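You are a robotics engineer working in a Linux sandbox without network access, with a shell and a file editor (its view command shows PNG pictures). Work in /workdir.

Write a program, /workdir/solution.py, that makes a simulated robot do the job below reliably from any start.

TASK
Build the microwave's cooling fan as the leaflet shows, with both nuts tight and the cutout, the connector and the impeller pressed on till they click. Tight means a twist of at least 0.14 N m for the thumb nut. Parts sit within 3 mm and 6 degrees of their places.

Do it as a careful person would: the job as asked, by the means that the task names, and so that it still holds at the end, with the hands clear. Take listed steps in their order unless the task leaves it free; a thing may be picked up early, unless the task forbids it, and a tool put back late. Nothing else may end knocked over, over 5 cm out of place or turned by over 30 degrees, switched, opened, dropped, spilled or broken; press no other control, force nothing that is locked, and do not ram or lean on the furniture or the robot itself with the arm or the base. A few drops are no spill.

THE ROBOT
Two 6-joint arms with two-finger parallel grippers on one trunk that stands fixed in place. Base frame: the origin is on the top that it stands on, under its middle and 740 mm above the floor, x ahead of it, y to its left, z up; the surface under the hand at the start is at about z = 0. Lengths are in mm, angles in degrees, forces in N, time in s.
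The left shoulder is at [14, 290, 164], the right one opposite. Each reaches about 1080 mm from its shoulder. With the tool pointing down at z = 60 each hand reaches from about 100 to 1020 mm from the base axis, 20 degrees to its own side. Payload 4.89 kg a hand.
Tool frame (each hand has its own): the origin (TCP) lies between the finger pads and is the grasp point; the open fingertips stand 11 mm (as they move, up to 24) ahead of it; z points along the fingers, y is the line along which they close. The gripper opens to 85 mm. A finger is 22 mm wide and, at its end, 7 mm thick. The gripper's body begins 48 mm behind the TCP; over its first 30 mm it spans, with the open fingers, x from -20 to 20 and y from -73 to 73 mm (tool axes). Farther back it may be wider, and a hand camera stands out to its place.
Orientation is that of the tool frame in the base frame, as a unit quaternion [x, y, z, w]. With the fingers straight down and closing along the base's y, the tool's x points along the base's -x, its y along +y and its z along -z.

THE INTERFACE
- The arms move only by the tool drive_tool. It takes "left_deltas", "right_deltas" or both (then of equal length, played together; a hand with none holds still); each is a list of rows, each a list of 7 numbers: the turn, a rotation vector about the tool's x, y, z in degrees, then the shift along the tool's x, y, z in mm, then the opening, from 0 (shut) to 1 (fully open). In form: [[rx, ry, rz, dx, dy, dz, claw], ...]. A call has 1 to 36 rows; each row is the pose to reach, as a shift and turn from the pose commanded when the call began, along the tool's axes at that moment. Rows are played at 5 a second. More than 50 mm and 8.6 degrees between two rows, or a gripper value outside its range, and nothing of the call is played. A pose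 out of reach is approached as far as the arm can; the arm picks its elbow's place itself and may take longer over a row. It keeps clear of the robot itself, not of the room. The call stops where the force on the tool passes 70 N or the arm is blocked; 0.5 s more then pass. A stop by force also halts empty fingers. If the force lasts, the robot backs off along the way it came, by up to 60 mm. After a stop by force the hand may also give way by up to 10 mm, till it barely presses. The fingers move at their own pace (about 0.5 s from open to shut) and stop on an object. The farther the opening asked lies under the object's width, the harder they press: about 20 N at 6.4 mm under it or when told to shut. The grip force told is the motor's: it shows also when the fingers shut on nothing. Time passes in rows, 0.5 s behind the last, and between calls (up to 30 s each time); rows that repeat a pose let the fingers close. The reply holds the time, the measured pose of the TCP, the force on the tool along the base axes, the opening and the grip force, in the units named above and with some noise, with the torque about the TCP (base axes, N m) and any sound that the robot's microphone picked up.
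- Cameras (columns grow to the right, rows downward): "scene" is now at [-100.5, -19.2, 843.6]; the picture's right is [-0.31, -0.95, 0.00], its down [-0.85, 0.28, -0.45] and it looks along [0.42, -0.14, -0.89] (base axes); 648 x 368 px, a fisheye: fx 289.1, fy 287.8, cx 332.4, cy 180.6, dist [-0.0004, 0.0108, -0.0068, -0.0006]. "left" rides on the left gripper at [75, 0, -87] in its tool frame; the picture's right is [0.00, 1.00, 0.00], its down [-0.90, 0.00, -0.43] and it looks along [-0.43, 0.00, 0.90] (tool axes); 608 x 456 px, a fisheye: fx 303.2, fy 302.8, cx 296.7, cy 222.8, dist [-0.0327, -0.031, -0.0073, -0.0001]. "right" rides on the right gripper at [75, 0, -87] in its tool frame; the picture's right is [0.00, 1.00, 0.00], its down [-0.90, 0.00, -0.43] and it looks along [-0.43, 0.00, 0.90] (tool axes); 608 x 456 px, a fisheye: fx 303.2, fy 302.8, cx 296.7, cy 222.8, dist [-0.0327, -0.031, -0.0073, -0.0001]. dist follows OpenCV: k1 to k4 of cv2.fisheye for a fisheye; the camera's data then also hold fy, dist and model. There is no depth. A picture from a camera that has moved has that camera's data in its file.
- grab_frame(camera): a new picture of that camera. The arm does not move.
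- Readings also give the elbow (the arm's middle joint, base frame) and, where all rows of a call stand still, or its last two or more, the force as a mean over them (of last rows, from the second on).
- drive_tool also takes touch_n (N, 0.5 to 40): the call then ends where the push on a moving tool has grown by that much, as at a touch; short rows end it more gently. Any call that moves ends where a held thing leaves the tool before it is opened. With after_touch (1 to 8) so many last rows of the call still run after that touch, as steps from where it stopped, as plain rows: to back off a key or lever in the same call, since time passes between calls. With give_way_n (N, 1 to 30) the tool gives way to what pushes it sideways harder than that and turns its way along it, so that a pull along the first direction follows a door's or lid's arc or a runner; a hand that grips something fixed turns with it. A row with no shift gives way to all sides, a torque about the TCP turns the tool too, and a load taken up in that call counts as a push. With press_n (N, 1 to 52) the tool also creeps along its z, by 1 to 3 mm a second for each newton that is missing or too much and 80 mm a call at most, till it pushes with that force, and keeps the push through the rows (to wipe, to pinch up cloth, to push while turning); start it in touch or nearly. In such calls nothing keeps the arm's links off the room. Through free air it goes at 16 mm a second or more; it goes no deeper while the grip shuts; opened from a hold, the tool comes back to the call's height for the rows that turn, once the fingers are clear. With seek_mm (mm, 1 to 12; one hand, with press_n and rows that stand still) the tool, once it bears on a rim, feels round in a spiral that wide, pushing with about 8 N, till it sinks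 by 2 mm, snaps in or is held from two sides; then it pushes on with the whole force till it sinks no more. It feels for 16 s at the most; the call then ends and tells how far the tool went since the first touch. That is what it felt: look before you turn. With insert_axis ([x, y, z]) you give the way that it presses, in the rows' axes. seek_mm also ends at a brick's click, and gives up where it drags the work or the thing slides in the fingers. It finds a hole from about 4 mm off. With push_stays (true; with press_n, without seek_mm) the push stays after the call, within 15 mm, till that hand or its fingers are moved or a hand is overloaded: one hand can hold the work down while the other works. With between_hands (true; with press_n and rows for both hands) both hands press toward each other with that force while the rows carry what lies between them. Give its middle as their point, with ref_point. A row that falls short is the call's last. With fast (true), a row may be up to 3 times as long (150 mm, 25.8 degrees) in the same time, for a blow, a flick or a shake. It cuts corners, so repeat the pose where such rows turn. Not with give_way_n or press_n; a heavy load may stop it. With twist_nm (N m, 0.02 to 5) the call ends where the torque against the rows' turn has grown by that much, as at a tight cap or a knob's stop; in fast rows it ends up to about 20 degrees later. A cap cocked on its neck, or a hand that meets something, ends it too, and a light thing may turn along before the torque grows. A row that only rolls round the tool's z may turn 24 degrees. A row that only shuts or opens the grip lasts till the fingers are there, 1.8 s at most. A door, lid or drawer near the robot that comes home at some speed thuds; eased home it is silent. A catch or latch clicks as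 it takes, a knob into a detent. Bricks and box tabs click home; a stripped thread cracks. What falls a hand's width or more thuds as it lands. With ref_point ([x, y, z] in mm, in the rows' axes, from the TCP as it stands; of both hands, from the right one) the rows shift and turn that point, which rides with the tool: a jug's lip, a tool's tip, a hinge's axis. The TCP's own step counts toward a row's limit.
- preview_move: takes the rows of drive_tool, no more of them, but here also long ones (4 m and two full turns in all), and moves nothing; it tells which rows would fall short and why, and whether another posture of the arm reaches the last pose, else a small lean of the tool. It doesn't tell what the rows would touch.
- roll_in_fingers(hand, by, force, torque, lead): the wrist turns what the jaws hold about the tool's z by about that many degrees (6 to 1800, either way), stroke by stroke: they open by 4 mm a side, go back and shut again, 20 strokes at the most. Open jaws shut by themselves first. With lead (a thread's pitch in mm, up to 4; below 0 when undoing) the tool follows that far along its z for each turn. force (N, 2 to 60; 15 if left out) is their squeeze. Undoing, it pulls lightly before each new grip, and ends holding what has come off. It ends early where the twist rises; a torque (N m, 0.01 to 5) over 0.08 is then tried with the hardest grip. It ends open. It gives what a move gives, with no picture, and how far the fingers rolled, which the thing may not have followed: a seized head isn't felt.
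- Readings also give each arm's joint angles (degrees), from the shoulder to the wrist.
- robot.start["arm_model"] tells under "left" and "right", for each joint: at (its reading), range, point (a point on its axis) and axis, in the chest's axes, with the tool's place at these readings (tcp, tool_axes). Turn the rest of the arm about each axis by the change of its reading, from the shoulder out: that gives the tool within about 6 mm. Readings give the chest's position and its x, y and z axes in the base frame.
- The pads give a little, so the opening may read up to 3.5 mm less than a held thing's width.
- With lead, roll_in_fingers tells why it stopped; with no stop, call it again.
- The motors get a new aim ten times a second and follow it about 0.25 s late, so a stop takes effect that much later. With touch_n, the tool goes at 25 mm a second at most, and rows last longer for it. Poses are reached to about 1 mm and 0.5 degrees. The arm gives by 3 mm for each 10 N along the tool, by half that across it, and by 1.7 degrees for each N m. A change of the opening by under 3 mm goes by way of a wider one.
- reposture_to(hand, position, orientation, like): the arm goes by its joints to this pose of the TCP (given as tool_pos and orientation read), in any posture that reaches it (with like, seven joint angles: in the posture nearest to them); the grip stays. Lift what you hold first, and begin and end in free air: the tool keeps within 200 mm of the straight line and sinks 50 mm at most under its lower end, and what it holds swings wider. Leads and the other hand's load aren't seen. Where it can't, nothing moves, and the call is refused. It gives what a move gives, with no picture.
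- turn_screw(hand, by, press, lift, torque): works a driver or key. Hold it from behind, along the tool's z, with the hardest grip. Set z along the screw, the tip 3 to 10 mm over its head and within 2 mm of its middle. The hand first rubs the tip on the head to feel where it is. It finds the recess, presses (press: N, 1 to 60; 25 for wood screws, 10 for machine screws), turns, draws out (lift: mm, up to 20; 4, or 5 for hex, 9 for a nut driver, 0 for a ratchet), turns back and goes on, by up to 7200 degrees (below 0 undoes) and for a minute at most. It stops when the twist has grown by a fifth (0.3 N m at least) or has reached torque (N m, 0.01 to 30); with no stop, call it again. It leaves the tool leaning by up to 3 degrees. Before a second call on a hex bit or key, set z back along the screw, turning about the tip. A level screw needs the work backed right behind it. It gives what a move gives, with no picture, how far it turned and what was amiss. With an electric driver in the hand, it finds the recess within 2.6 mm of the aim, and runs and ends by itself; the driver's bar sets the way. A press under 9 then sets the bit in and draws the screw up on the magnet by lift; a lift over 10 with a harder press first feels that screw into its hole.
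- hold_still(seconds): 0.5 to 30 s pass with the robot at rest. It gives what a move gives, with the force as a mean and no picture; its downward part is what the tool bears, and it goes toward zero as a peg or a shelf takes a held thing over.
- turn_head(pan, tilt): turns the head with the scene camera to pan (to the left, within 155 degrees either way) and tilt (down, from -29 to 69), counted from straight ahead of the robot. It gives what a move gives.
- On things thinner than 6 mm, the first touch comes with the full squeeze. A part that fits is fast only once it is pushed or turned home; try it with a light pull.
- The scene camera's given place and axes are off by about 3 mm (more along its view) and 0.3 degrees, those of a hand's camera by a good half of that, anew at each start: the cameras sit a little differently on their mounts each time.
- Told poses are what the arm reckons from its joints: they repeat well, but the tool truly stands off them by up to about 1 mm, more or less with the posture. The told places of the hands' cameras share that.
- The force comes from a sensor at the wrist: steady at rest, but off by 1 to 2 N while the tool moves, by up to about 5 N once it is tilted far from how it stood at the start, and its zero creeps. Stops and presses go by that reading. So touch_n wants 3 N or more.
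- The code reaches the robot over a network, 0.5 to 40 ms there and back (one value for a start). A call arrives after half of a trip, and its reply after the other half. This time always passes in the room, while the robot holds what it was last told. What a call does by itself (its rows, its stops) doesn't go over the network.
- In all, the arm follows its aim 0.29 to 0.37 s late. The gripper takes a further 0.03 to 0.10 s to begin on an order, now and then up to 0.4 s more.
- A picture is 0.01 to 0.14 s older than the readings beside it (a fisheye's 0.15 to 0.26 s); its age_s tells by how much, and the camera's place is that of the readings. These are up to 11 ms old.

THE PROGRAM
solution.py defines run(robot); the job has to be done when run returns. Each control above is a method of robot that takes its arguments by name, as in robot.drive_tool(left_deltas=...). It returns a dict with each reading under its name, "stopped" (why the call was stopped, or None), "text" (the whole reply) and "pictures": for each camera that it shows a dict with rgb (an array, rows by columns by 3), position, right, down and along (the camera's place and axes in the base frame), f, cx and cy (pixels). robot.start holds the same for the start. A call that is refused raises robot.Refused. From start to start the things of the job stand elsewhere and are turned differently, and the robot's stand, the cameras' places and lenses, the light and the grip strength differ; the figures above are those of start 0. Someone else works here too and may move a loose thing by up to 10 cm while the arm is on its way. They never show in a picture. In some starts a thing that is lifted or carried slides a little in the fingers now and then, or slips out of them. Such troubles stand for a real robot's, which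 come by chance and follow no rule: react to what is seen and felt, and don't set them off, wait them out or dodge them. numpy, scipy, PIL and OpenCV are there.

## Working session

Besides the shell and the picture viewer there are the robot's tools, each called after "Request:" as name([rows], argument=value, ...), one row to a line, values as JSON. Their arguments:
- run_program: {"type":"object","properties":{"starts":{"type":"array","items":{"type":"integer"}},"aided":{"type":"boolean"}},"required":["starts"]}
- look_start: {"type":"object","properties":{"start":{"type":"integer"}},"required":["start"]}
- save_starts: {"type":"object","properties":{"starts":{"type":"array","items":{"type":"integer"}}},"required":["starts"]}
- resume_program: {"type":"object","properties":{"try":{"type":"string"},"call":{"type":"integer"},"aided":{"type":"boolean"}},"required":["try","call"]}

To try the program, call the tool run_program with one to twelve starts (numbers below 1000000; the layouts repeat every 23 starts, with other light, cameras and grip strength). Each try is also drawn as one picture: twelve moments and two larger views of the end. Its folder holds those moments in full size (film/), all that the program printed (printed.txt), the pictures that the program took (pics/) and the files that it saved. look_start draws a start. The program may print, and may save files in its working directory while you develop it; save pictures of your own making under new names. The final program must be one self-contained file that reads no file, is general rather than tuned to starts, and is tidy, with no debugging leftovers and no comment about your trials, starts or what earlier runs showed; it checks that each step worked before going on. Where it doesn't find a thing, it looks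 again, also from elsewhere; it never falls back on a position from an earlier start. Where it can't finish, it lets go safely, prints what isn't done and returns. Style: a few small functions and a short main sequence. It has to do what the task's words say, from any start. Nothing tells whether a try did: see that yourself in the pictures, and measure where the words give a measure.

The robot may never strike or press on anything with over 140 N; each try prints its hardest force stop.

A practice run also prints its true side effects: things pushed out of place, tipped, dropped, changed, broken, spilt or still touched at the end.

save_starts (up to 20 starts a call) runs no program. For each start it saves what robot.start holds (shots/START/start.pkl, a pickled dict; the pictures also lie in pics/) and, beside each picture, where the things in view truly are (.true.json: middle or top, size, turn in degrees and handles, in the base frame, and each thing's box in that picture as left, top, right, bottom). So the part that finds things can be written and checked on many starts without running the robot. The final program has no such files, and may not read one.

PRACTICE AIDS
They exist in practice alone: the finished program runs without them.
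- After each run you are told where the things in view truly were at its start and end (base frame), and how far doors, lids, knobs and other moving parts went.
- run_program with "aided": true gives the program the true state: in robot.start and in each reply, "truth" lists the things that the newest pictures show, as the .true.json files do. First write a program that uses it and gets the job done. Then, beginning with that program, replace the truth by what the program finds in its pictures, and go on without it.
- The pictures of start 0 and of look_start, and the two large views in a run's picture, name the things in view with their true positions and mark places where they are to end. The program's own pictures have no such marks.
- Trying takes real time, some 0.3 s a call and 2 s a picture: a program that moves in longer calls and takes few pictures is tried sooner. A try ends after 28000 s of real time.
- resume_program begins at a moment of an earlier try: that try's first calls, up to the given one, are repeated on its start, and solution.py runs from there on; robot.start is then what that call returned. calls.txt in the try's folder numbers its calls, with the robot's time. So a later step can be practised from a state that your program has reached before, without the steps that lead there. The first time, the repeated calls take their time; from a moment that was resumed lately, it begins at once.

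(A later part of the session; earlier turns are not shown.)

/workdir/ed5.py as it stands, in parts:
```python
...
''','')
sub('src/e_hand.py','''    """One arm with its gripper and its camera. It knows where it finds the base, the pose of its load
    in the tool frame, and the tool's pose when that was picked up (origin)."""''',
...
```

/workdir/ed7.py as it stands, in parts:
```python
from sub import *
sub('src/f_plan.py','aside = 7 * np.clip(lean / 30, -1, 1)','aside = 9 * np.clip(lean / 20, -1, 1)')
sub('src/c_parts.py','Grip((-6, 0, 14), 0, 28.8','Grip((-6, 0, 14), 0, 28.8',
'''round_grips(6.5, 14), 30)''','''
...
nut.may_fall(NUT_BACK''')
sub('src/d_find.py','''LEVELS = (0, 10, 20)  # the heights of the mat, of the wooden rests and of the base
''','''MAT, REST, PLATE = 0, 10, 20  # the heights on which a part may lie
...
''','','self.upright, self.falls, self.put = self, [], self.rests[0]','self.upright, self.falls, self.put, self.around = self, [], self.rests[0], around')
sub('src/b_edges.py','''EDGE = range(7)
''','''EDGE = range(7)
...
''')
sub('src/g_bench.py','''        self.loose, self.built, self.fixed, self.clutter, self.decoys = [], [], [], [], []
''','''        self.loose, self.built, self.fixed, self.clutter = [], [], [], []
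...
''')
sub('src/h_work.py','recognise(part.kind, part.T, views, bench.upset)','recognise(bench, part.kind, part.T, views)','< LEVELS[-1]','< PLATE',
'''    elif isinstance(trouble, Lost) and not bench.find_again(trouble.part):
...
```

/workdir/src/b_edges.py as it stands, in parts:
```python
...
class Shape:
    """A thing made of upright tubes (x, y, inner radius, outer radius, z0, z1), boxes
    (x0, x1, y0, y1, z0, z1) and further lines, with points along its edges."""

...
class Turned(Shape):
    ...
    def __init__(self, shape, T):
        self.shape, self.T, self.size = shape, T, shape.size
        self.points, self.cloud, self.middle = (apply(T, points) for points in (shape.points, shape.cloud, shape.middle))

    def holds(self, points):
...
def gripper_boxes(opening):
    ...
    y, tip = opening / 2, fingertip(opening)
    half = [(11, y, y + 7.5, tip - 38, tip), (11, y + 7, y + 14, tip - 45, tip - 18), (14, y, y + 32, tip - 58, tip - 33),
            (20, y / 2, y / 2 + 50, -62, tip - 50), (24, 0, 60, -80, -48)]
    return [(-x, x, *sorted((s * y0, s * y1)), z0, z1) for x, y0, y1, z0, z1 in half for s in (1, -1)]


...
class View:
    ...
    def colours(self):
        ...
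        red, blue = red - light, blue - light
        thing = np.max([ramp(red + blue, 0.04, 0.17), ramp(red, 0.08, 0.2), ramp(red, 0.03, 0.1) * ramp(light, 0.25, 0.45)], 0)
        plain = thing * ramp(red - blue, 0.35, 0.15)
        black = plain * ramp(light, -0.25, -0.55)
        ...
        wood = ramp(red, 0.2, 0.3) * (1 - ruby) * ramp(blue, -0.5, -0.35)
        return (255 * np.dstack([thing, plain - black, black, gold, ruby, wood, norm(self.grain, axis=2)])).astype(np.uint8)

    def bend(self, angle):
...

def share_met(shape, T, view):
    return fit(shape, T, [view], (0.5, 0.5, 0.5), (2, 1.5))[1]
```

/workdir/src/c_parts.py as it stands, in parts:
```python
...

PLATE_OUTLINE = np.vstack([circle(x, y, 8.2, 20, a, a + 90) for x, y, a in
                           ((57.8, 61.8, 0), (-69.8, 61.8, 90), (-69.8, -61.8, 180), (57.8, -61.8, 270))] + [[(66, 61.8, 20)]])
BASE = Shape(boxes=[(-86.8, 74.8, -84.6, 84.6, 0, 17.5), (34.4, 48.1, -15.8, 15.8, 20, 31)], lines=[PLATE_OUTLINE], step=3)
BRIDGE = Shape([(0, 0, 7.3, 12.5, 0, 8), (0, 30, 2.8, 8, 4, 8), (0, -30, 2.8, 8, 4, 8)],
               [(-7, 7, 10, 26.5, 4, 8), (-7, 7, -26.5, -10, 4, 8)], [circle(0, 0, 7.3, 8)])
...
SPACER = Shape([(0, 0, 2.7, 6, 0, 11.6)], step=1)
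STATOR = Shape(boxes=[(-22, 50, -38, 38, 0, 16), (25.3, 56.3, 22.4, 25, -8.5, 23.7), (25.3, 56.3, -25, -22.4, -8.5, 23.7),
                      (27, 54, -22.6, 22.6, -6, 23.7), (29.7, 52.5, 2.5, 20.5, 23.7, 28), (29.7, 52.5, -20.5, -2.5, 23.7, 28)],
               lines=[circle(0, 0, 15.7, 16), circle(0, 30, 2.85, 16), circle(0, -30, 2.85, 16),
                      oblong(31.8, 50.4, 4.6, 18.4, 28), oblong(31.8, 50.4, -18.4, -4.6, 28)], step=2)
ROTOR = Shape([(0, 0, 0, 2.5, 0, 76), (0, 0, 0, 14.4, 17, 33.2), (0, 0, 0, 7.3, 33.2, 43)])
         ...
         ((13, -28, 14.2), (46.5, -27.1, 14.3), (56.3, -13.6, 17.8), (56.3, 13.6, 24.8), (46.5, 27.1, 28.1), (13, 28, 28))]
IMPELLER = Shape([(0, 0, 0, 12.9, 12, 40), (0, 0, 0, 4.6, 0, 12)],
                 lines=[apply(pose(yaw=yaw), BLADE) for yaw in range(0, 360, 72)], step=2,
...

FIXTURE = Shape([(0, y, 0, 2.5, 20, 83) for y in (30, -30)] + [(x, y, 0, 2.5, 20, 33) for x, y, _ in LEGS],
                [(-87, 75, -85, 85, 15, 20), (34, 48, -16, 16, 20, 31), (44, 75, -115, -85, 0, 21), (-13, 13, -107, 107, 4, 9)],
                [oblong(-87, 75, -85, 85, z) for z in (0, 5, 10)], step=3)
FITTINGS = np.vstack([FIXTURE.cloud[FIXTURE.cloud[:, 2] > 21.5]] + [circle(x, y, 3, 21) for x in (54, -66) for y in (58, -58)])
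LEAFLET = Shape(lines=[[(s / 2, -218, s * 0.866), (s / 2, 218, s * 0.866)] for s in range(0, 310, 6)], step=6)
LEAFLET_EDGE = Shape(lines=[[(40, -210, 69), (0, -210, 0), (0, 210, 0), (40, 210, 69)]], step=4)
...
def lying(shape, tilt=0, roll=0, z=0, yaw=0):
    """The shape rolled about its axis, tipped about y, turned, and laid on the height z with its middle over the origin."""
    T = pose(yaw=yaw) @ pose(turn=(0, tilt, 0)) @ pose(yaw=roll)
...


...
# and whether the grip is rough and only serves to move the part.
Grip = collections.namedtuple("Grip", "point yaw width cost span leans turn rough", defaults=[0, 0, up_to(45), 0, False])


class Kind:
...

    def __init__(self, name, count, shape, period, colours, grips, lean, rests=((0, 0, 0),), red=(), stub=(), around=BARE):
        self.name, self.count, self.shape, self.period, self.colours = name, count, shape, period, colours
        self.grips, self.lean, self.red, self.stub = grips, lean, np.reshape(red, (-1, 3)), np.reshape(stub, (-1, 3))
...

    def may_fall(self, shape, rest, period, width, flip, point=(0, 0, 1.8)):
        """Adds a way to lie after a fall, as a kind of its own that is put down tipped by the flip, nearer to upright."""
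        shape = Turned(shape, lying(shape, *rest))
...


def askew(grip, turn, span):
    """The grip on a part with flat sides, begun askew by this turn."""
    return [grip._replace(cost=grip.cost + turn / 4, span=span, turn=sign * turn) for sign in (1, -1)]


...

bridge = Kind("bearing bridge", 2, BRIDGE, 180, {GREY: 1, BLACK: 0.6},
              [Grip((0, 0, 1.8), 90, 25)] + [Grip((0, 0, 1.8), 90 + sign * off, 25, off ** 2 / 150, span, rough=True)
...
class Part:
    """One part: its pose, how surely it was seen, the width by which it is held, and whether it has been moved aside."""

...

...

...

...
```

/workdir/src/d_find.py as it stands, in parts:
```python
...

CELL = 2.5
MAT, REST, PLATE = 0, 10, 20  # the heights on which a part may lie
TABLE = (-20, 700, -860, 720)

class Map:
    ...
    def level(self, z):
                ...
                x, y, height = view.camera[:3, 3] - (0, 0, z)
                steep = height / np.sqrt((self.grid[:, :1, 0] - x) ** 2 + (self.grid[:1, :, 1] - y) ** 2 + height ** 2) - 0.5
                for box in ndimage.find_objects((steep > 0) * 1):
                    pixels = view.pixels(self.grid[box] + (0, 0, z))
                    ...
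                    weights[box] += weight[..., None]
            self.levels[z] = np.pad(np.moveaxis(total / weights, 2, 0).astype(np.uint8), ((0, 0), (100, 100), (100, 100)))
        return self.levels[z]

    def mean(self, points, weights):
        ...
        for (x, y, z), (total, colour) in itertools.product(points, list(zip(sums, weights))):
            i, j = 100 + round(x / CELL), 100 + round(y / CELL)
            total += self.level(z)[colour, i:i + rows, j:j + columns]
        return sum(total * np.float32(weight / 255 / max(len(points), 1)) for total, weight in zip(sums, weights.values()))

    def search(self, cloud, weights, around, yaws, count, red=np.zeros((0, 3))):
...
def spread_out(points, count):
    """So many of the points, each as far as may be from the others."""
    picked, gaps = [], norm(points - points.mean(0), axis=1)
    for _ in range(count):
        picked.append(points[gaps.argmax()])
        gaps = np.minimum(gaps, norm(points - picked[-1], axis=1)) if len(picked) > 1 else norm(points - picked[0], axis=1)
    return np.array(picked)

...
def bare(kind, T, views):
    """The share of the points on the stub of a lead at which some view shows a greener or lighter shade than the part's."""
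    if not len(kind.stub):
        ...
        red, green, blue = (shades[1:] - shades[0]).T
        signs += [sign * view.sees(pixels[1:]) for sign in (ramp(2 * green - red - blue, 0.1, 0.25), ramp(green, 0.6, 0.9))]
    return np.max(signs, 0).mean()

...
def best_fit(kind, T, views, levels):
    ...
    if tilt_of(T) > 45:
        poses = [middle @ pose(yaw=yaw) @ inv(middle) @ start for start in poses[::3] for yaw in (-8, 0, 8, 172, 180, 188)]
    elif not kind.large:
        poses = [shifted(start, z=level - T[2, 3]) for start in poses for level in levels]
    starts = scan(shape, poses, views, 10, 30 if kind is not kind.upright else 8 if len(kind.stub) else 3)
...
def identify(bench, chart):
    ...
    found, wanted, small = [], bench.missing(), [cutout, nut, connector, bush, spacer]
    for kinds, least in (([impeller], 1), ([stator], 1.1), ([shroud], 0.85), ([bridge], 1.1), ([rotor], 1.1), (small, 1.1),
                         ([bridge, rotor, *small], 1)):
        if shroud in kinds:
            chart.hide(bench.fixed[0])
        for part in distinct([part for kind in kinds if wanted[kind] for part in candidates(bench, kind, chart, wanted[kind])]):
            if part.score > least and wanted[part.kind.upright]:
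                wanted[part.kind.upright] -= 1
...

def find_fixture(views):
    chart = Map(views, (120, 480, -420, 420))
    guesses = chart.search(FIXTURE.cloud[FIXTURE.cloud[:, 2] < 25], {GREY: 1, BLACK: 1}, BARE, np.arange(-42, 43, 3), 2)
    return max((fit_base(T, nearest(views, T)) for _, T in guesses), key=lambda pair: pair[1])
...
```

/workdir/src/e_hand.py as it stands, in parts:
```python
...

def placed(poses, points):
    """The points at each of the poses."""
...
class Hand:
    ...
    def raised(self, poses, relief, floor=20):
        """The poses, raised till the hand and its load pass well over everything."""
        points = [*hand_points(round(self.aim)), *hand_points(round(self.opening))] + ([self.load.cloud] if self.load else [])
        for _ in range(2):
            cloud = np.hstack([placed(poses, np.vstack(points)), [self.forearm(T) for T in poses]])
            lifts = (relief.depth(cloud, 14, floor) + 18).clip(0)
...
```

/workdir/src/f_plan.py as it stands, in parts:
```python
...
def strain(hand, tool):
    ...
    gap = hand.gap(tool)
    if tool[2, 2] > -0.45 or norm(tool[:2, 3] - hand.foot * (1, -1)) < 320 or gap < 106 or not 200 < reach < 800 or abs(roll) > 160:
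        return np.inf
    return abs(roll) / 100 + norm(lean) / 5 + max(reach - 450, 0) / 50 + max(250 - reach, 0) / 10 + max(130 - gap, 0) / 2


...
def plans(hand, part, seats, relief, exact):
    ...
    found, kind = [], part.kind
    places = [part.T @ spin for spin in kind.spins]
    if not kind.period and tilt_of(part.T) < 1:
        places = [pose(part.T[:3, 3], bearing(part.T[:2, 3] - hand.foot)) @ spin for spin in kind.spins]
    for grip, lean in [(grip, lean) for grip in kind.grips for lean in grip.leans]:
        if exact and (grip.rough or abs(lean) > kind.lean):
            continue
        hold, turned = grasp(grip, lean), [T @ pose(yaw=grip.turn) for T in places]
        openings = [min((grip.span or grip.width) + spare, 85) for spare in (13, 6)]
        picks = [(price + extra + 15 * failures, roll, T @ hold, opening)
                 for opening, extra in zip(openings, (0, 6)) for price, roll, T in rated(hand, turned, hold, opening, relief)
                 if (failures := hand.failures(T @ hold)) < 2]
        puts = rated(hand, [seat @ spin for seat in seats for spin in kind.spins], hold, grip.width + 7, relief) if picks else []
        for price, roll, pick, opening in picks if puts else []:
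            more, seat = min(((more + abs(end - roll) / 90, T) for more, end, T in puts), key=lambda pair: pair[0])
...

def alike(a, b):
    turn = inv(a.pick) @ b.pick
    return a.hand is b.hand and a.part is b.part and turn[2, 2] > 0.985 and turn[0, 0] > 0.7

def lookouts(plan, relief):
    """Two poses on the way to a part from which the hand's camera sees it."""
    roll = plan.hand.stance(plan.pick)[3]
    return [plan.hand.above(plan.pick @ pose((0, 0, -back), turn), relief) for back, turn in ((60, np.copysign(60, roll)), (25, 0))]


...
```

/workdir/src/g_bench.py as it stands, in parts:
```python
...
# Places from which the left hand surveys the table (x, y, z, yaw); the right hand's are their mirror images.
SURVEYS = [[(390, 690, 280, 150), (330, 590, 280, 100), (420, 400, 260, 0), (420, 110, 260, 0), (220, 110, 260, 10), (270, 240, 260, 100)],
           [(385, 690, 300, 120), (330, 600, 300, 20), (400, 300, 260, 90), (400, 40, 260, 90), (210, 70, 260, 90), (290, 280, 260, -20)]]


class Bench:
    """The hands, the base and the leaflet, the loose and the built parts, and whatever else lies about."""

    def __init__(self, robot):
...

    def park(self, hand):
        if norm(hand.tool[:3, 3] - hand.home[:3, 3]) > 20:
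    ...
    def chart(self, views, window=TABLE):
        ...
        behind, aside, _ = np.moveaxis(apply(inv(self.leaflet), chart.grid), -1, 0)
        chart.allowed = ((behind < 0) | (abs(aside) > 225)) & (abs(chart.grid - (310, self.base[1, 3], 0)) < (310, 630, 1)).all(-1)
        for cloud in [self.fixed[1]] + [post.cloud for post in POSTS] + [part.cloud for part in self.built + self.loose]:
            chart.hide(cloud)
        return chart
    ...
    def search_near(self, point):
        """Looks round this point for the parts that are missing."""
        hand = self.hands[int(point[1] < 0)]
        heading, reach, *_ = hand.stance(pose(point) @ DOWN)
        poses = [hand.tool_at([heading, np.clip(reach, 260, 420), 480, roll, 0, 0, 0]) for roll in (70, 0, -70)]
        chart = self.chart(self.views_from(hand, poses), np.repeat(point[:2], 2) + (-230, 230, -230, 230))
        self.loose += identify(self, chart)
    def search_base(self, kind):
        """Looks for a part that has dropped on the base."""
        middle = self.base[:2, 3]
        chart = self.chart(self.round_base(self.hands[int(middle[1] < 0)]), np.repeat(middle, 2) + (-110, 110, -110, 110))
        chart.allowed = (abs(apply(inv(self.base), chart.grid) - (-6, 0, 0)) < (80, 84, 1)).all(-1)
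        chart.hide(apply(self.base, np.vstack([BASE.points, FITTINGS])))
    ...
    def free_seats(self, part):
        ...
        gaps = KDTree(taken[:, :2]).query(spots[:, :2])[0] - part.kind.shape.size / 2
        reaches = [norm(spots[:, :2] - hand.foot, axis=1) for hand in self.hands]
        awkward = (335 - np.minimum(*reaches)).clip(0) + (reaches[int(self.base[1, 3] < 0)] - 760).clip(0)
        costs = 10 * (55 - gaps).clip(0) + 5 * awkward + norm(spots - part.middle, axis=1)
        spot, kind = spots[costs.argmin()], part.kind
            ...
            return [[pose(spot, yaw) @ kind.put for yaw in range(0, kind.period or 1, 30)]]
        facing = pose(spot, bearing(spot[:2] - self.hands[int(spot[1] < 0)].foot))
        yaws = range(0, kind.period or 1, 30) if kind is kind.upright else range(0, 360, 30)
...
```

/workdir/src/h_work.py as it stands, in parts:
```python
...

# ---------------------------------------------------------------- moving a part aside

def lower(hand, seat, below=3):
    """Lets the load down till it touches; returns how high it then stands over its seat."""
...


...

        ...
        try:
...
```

```bash
cd /workdir; cp -r src src_035b; cat > ed8.py <<'E'
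from sub import *
sub('src/b_edges.py',
'''        self.points, self.cloud, self.middle = (apply(T, points) for points in (shape.points, shape.cloud, shape.middle))
''','''        self.points, self.cloud, self.middle = apply(T, shape.points), apply(T, shape.cloud), apply(T, shape.middle)
''',
'''    half = [(11, y, y + 7.5, tip - 38, tip), (11, y + 7, y + 14, tip - 45, tip - 18), (14, y, y + 32, tip - 58, tip - 33),
            (20, y / 2, y / 2 + 50, -62, tip - 50), (24, 0, 60, -80, -48)]
''','''    half = [(11, y, y + 7.5, tip - 38, tip), (11, y + 7, y + 14, tip - 45, tip - 18),
            (14, y, y + 32, tip - 58, tip - 33), (20, y / 2, y / 2 + 50, -62, tip - 50), (24, 0, 60, -80, -48)]
''',
'''        thing = np.max([ramp(red + blue, 0.04, 0.17), ramp(red, 0.08, 0.2), ramp(red, 0.03, 0.1) * ramp(light, 0.25, 0.45)], 0)
''','''        pale = ramp(red, 0.03, 0.1) * ramp(light, 0.25, 0.45)
        thing = np.max([ramp(red + blue, 0.04, 0.17), ramp(red, 0.08, 0.2), pale], 0)
''',
'''        return (255 * np.dstack([thing, plain - black, black, gold, ruby, wood, norm(self.grain, axis=2)])).astype(np.uint8)
''','''        edge = norm(self.grain, axis=2)
        return (255 * np.dstack([thing, plain - black, black, gold, ruby, wood, edge])).astype(np.uint8)
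''',
'''    (x0, x1, y0, y1, z0, z1) and further lines, with points along its edges."""''',
'''    (x0, x1, y0, y1, z0, z1), further lines and sheets of points. It has points along its edges and a cloud all over."""''',
'''

def share_met(shape, T, view):
    return fit(shape, T, [view], (0.5, 0.5, 0.5), (2, 1.5))[1]
''','''

def share_met(shape, T, view):
    return fit(shape, T, [view], (0.5, 0.5, 0.5), (2, 1.5))[1]
''')
cut('src/c_parts.py','PLATE_OUTLINE =','BRIDGE = ','''CORNERS = (57.8, 61.8, 0), (-69.8, 61.8, 90), (-69.8, -61.8, 180), (57.8, -61.8, 270)
BASE = Shape(boxes=[(-86.8, 74.8, -84.6, 84.6, 0, 17.5), (34.4, 48.1, -15.8, 15.8, 20, 31)], step=3,
             lines=[np.vstack([circle(x, y, 8.2, 20, a, a + 90) for x, y, a in CORNERS] + [[(66, 61.8, 20)]])])
''')
cut('src/c_parts.py','STATOR = ','               lines=[circle(0, 0, 15.7','''STATOR = Shape(boxes=[(-22, 50, -38, 38, 0, 16), (25.3, 56.3, 22.4, 25, -8.5, 23.7),
                      (25.3, 56.3, -25, -22.4, -8.5, 23.7), (27, 54, -22.6, 22.6, -6, 23.7),
                      (29.7, 52.5, 2.5, 20.5, 23.7, 28), (29.7, 52.5, -20.5, -2.5, 23.7, 28)],
''')
cut('src/c_parts.py','BLADE = ','IMPELLER = ','''BLADE = [r * unit(angle) + (0, 0, z) for r, angle, z in ((13, -28, 14.2), (46.5, -27.1, 14.3), (56.3, -13.6, 17.8),
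                                                         (56.3, 13.6, 24.8), (46.5, 27.1, 28.1), (13, 28, 28))]
''')
cut('src/c_parts.py','''

FIXTURE = ''','LEAFLET = ','''
# What the hands keep clear of: the base with its studs and pegs, the leaflet, the arms' feet and the head's post.
FIXTURE = Shape([(0, y, 0, 2.5, 20, 83) for y in (30, -30)] + [(x, y, 0, 2.5, 20, 33) for x, y, _ in LEGS],
                [(-87, 75, -85, 85, 15, 20), (34, 48, -16, 16, 20, 31), (44, 75, -115, -85, 0, 21),
                 (-13, 13, -107, 107, 4, 9)], [oblong(-87, 75, -85, 85, z) for z in (0, 5, 10)], step=3)
FITTINGS = np.vstack([FIXTURE.cloud[FIXTURE.cloud[:, 2] > 21.5]]
                     + [circle(x, y, 3, 21) for x in (54, -66) for y in (58, -58)])
''')
sub('src/c_parts.py',
'"""The shape rolled about its axis, tipped about y, turned, and laid on the height z with its middle over the origin."""',
'"""The shape\'s pose when rolled, tipped about y, turned, and laid on the height z, its middle over the origin."""',
'''Grip = collections.namedtuple("Grip", "point yaw width cost span leans turn rough", defaults=[0, 0, up_to(45), 0, False])''',
'''Grip = collections.namedtuple("Grip", "point yaw width cost span leans turn rough",
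                              defaults=[0, 0, up_to(45), 0, False])''',
'''grips, lean, rests=((0, 0, 0),), red=(), stub=(), around=BARE):''','''grips, lean,
                 rests=((0, 0, 0),), red=(), stub=(), around=BARE):''',
'"""Adds a way to lie after a fall, as a kind of its own that is put down tipped by the flip, nearer to upright."""',
'"""Adds a way to lie after a fall, as a kind of its own. It is put down tipped by the flip, to right it."""',
'''    """One part: its pose, how surely it was seen, the width by which it is held, and whether it has been moved aside."""''',
'''    """One part: its pose, how surely it was seen, the width by which it is held, and whether it was moved aside."""''')
cut('src/c_parts.py','bridge = Kind(','KINDS = ','''bridge = Kind("bearing bridge", 2, BRIDGE, 180, {GREY: 1, BLACK: 0.6}, lean=15,
              grips=[Grip((0, 0, 1.8), 90, 25)]
              + [Grip((0, 0, 1.8), 90 + sign * off, 25, off ** 2 / 150, span, rough=True)
                 for off, span in ((22, 28), (45, 44), (66, 72)) for sign in (1, -1)])
bush = Kind("bronze bush", 2, BUSH, 0, {THING: 0.6, GOLD: 0.7, RED: -0.3}, lean=15, around={THING: -0.8, WOOD: 0.3},
            grips=round_grips(6.5, 14) + [Grip((0, 0, 2), 0, 14, -3, rough=True)])
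spacer = Kind("nylon spacer", 4, SPACER, 0, {GREY: 1, GOLD: -1}, lean=45, grips=round_grips(3, 12))
stator = Kind("stator", 1, STATOR, 360, {THING: 0.7, GOLD: -1, WOOD: -0.3}, lean=0, around={THING: -0.3},
              grips=[Grip((18, 0, z), yaw, 76, z - 3) for yaw in (0, 180) for z in (3, 8)]
              + [Grip((17, 0, 7), yaw, 78.5, 10, rough=True) for yaw in (90, -90)],
              rests=[(-10, 0, 0), (0, 0, 10)], red=[(x, y, 26) for x in (31, 41, 51) for y in (4, 19)])
rotor = Kind("rotor", 1, ROTOR, 0, {GREY: 1, BLACK: 0.5}, lean=45, rests=[(0, 0, 0), (0, 0, 10), (90, 0, 0)],
             grips=[Grip((0, 0, 35.5), 0, 14.6, leans=up_to(30)), Grip((0, 0, 46), 0, 5, 6),
                    Grip((-6, 0, 14), 0, 28.8, leans=[90], rough=True)])
nut = Kind("thumb nut", 2, NUT, 0, {THING: 0.7, GOLD: 0.4, RED: -1, BLACK: -0.5, WOOD: -0.4}, lean=0,
           grips=[Grip((0, 0, 8.5), 0, 20), Grip((5, 0, 1.8), 0, 20, 1, rough=True)])
connector = Kind("motor connector", 1, CONNECTOR, 360, {BLACK: 1.1, GREY: 0.8}, lean=30, stub=STUB,
                 grips=[grip for yaw in (0, 180) for grip in square_or_askew(Grip((0, 0, 7), yaw, 13), 25, 20)])
cutout = Kind("thermal cutout", 1, CUTOUT, 180, {THING: 0.4, RED: 1}, lean=15,
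              grips=[Grip((0, 0, 7), 90, 18), *square_or_askew(Grip((0, 0, 7), 0, 13, 5), 30, 21)])
impeller = Kind("impeller", 1, IMPELLER, 72, {GOLD: 0.6, THING: 0.5, WOOD: -0.3}, lean=15,
                grips=[Grip((0, 0, 31), yaw, 26) for yaw in (0, 24, 48)], rests=[(0, 0, 0), (0, 0, 10)])
shroud = Kind("fan shroud", 1, SHROUD, 120, {BLACK: 1.2, GREY: 0.4}, lean=15,
              grips=[Grip(60.1 * unit(angle) + (0, 0, 95.5), angle + yaw, 2.5, abs(angle) / 10)
                     for angle in (0, 15, -15, 30, -30) for yaw in (90, -90)],
              rests=[(0, 0, 0), (78, 0, 0), (78, 60, 0)])
''')
sub('src/c_parts.py','''def askew(grip, turn, span):
    """The grip on a part with flat sides, begun askew by this turn."""
    return [grip._replace(''','''def square_or_askew(grip, turn, span):
    """The grip on a part with flat sides, as it is, and begun askew by this turn either way."""
    return [grip] + [grip._replace(''')
sub('src/d_find.py',
'''                steep = height / np.sqrt((self.grid[:, :1, 0] - x) ** 2 + (self.grid[:1, :, 1] - y) ** 2 + height ** 2) - 0.5
''','''                distance = np.sqrt((self.grid[:, :1, 0] - x) ** 2 + (self.grid[:1, :, 1] - y) ** 2 + height ** 2)
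                steep = height / distance - 0.5
''',
'''            self.levels[z] = np.pad(np.moveaxis(total / weights, 2, 0).astype(np.uint8), ((0, 0), (100, 100), (100, 100)))
''','''            colours = np.moveaxis(total / weights, 2, 0).astype(np.uint8)
            self.levels[z] = np.pad(colours, ((0, 0), (BORDER, BORDER), (BORDER, BORDER)))
''','100 + round(x / CELL), 100 + round(y / CELL)','BORDER + round(x / CELL), BORDER + round(y / CELL)',
'CELL = 2.5\n','CELL, BORDER = 2.5, 100  # the size of a map\'s cells, and how many empty ones lie round it\n',
'TABLE = (-20, 700, -860, 720)','TABLE = (-20, 700, -860, 720)  # from and to in x, and in y',
'''        return sum(total * np.float32(weight / 255 / max(len(points), 1)) for total, weight in zip(sums, weights.values()))
''','''        full = 255 * max(len(points), 1)
        return sum(total * np.float32(weight / full) for total, weight in zip(sums, weights.values()))
''',
'''    picked, gaps = [], norm(points - points.mean(0), axis=1)
    for _ in range(count):
        picked.append(points[gaps.argmax()])
        gaps = np.minimum(gaps, norm(points - picked[-1], axis=1)) if len(picked) > 1 else norm(points - picked[0], axis=1)
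''','''    picked, gaps = [points[norm(points - points.mean(0), axis=1).argmax()]], np.inf
    while len(picked) < count:
        gaps = np.minimum(gaps, norm(points - picked[-1], axis=1))
        picked.append(points[gaps.argmax()])
''',
'"""The share of the points on the stub of a lead at which some view shows a greener or lighter shade than the part\'s."""',
'"""How far the views show a greener or lighter shade than the part\'s where the stub of its lead should be."""',
'''        signs += [sign * view.sees(pixels[1:]) for sign in (ramp(2 * green - red - blue, 0.1, 0.25), ramp(green, 0.6, 0.9))]
''','''        signs.append(np.maximum(ramp(2 * green - red - blue, 0.1, 0.25), ramp(green, 0.6, 0.9)) * view.sees(pixels[1:]))
''',
'''        poses = [middle @ pose(yaw=yaw) @ inv(middle) @ start for start in poses[::3] for yaw in (-8, 0, 8, 172, 180, 188)]
''','''        poses = [middle @ pose(yaw=yaw) @ inv(middle) @ start
                 for start in poses[::3] for yaw in (-8, 0, 8, 172, 180, 188)]
''',
'''    for kinds, least in (([impeller], 1), ([stator], 1.1), ([shroud], 0.85), ([bridge], 1.1), ([rotor], 1.1), (small, 1.1),
                         ([bridge, rotor, *small], 1)):''','''    for kinds, least in (([impeller], 1), ([stator], 1.1), ([shroud], 0.85), ([bridge], 1.1), ([rotor], 1.1),
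                         (small, 1.1), ([bridge, rotor, *small], 1)):''',
'''        for part in distinct([part for kind in kinds if wanted[kind] for part in candidates(bench, kind, chart, wanted[kind])]):
''','''        seen = [part for kind in kinds if wanted[kind] for part in candidates(bench, kind, chart, wanted[kind])]
        for part in distinct(seen):
''',
'''def find_fixture(views):
''','''def find_fixture(views):
    """The pose of the bolted base, and the share of its edges met."""
''')
sub('src/e_hand.py',
'''        points = [*hand_points(round(self.aim)), *hand_points(round(self.opening))] + ([self.load.cloud] if self.load else [])
''','''        load = [self.load.cloud] if self.load else []
        points = np.vstack([*hand_points(round(self.aim)), *hand_points(round(self.opening)), *load])
''','placed(poses, np.vstack(points))','placed(poses, points)')
sub('src/f_plan.py',
'''    if tool[2, 2] > -0.45 or norm(tool[:2, 3] - hand.foot * (1, -1)) < 320 or gap < 106 or not 200 < reach < 800 or abs(roll) > 160:
        return np.inf
    return abs(roll) / 100 + norm(lean) / 5 + max(reach - 450, 0) / 50 + max(250 - reach, 0) / 10 + max(130 - gap, 0) / 2
''','''    cramped = gap < 106 or norm(tool[:2, 3] - hand.foot * (1, -1)) < 320
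    if cramped or tool[2, 2] > -0.45 or not 200 < reach < 800 or abs(roll) > 160:
        return np.inf
    stretch = max(reach - 450, 0) / 50 + max(250 - reach, 0) / 10
    return abs(roll) / 100 + norm(lean) / 5 + stretch + max(130 - gap, 0) / 2
''',
'''        picks = [(price + extra + 15 * failures, roll, T @ hold, opening)
                 for opening, extra in zip(openings, (0, 6)) for price, roll, T in rated(hand, turned, hold, opening, relief)
                 if (failures := hand.failures(T @ hold)) < 2]
        puts = rated(hand, [seat @ spin for seat in seats for spin in kind.spins], hold, grip.width + 7, relief) if picks else []
''','''        picks = [(price + extra + 15 * failures, roll, T @ hold, opening) for opening, extra in zip(openings, (0, 6))
                 for price, roll, T in rated(hand, turned, hold, opening, relief)
                 if (failures := hand.failures(T @ hold)) < 2]
        puts = rated(hand, ends, hold, grip.width + 7, relief) if picks else []
''','''    places = [part.T @ spin for spin in kind.spins]
    if not kind.period and tilt_of(part.T) < 1:
        places = [pose(part.T[:3, 3], bearing(part.T[:2, 3] - hand.foot)) @ spin for spin in kind.spins]
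''','''    standing = not kind.period and tilt_of(part.T) < 1
    place = pose(part.T[:3, 3], bearing(part.T[:2, 3] - hand.foot)) if standing else part.T
    ends = [seat @ spin for seat in seats for spin in kind.spins]
''','[T @ pose(yaw=grip.turn) for T in places]','[place @ spin @ pose(yaw=grip.turn) for spin in kind.spins]',
'''    roll = plan.hand.stance(plan.pick)[3]
    return [plan.hand.above(plan.pick @ pose((0, 0, -back), turn), relief) for back, turn in ((60, np.copysign(60, roll)), (25, 0))]
''','''    turn = np.copysign(60, plan.hand.stance(plan.pick)[3])
    return [plan.hand.above(plan.pick @ back, relief) for back in (pose((0, 0, -60), turn), pose((0, 0, -25)))]
''','''def alike(a, b):
''','''def alike(a, b):
    """Whether two plans take the same part in much the same way."""
''')
cut('src/g_bench.py','SURVEYS = ','\n\nclass Bench','''SURVEYS = [[(390, 690, 280, 150), (330, 590, 280, 100), (420, 400, 260, 0),
            (420, 110, 260, 0), (220, 110, 260, 10), (270, 240, 260, 100)],
           [(385, 690, 300, 120), (330, 600, 300, 20), (400, 300, 260, 90),
            (400, 40, 260, 90), (210, 70, 260, 90), (290, 280, 260, -20)]]
''')
sub('src/g_bench.py',
'''        chart.allowed = ((behind < 0) | (abs(aside) > 225)) & (abs(chart.grid - (310, self.base[1, 3], 0)) < (310, 630, 1)).all(-1)
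        for cloud in [self.fixed[1]] + [post.cloud for post in POSTS] + [part.cloud for part in self.built + self.loose]:
''','''        on_mat = (abs(chart.grid - (310, self.base[1, 3], 0)) < (310, 630, 1)).all(-1)
        chart.allowed = on_mat & ((behind < 0) | (abs(aside) > 225))
        for cloud in [self.fixed[1]] + [thing.cloud for thing in POSTS + self.built + self.loose]:
''',
'''        middle = self.base[:2, 3]
        chart = self.chart(self.round_base(self.hands[int(middle[1] < 0)]), np.repeat(middle, 2) + (-110, 110, -110, 110))
''','''        middle = self.base[:3, 3]
        chart = self.chart(self.round_base(self.nearer(middle)), window_round(middle, 110))
''','np.repeat(point[:2], 2) + (-230, 230, -230, 230)','window_round(point, 230)','hand = self.hands[int(point[1] < 0)]','hand = self.nearer(point)',
'self.hands[int(spot[1] < 0)].foot','self.nearer(spot).foot',
'''        reaches = [norm(spots[:, :2] - hand.foot, axis=1) for hand in self.hands]
        awkward = (335 - np.minimum(*reaches)).clip(0) + (reaches[int(self.base[1, 3] < 0)] - 760).clip(0)
''','''        reaches = {hand: norm(spots[:, :2] - hand.foot, axis=1) for hand in self.hands}
        awkward = (335 - np.minimum(*reaches.values())).clip(0) + (reaches[self.nearer(self.base[:3, 3])] - 760).clip(0)
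''',
'''    def park(self, hand):''','''    def nearer(self, point):
        """The hand on the side of this point."""
        return self.hands[int(point[1] < 0)]

    def park(self, hand):''',
'''

class Bench:''','''

def window_round(point, reach):
    return np.repeat(point[:2], 2) + (-reach, reach, -reach, reach)


class Bench:''')
sub('src/h_work.py',
'''    """Sets the load down on one of the seats, on a free spot, or else where it came from, as is best for a part on a lead.
    A part that had fallen, or that its lead may tip, is then looked at anew."""
    load, relief = hand.load, bench.relief()
    groups = seats, [hand.origin @ load.T] * (load.kind is connector), *bench.free_seats(Part(load.kind, hand.tool @ load.T))
''','''    """Sets the load down on one of the seats, on a free spot, or else where it came from, as is best for a part on
    a lead. A part that had fallen, or that its lead may tip, is then looked at anew."""
    load, relief, origin = hand.load, bench.relief(), hand.origin @ hand.load.T
    groups = seats, [origin] * (load.kind is connector), *bench.free_seats(Part(load.kind, hand.tool @ load.T))
''','relief))), hand.origin @ load.T)','relief))), origin)',
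'"""Brings the load to the pose T. The connector comes in level from beyond the coil, so that its lead trails behind."""',
'"""Brings the load to the pose T. The connector comes in level from beyond the coil, trailing its lead."""',
'''    return hand.drive([hand.tool] + [hand.tool @ pose(yaw=turn * k / count) for k in range(count + 1)], opening, **options)
''','''    poses = [hand.tool @ pose(yaw=turn * k / count) for k in range(count + 1)]
    return hand.drive([hand.tool, *poses], opening, **options)
''',
'"""Tightens the nut between the fingers, which begin and end clear of the shaft; tells whether the torque was reached."""',
'"""Tightens the nut, with the fingers turned clear of the shaft; tells whether the torque was reached."""',
'"""Tells whether a dropped part has come down on its seat. One that has yet to be made fast there counts as loose."""',
'"""Tells whether a dropped part has come down on its seat. If it has yet to be made fast, it counts as loose."""',
'''# ---------------------------------------------------------------- moving a part aside

def lower''','''# ---------------------------------------------------------------- moving a part aside


def lower''',
'''def assemble(bench, step):
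''','''def assemble(bench, step):
    """Goes at a step till it is done; raises the last trouble if it cannot be."""
''')
E
python3 ed8.py; awk 'length>120{print FILENAME":"FNR":"length": "$0}' src/*.py | cut -c1-175; ./mk.sh; wc solution.py; python3 - <<'E'
import ast,re,collections
s=open('/workdir/solution.py').read(); t=ast.parse(s)
names=[n.name for n in ast.walk(t) if isinstance(n,(ast.FunctionDef,ast.ClassDef))]+[x.id for n in t.body if isinstance(n,ast.Assign) for y in n.targets for x in ast.walk(y) if isinstance(x,ast.Name)]
print([n for n in set(names) if len(re.findall(r'\b'+n+r'\b',s))<2])
attrs=collections.Counter(re.findall(r'\.(\w+)\b',s)); print([a for a in set(re.findall(r'self\.(\w+)',s)) if attrs[a]<2])
E
```

```text
 1606 10698 80346 solution.py
[]
['sweep', 'rays', 'level', 'calibrate']
```

```bash
cd /workdir && ls && wc -l src/*.py solution.py
```

```text
__pycache__
base0.py
cov.py
cv.py
dev.py
dev2.py
dev3.py
dev4.py
dev5.py
ds
e1.py
e10.py
e11.py
e12.py
e13.py
e14.py
e15.py
e16.py
e17.py
e18.py
e19.py
e2.py
e20.py
e21.py
e22.py
e23.py
e24.py
e25.py
e26.py
e27.py
e28.py
e29.py
e3.py
e30.py
e4.py
e5.py
e6.py
e7.py
e8.py
e9.py
ed1.py
ed2.py
ed3.py
ed4.py
ed5.py
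ed6.py
ed7.py
ed8.py
eng0.py
fits
inject.txt
lg.sh
m1.pkl
m1.py
m1b.pkl
m2.py
m3.py
mk.sh
nuts.pkl
o1.txt
o2.txt
off.py
old
p1.py
p2.py
pf.py
pic.py
pics
prep.py
resume.txt
runs
shots
sm.py
solution.py
src
src_028
src_030
src_032
src_035b
st
start0
sub.py
sv
t.py
t1.py
t2.py
t3.py
t4.py
t5.py
tab.py
tab2.py
tr.sh
v
v1.py
w1.py
    60 src/a_geom.py
   274 src/b_edges.py
   155 src/c_parts.py
   234 src/d_find.py
   247 src/e_hand.py
    75 src/f_plan.py
   160 src/g_bench.py
   401 src/h_work.py
  1606 solution.py
  3212 total
```

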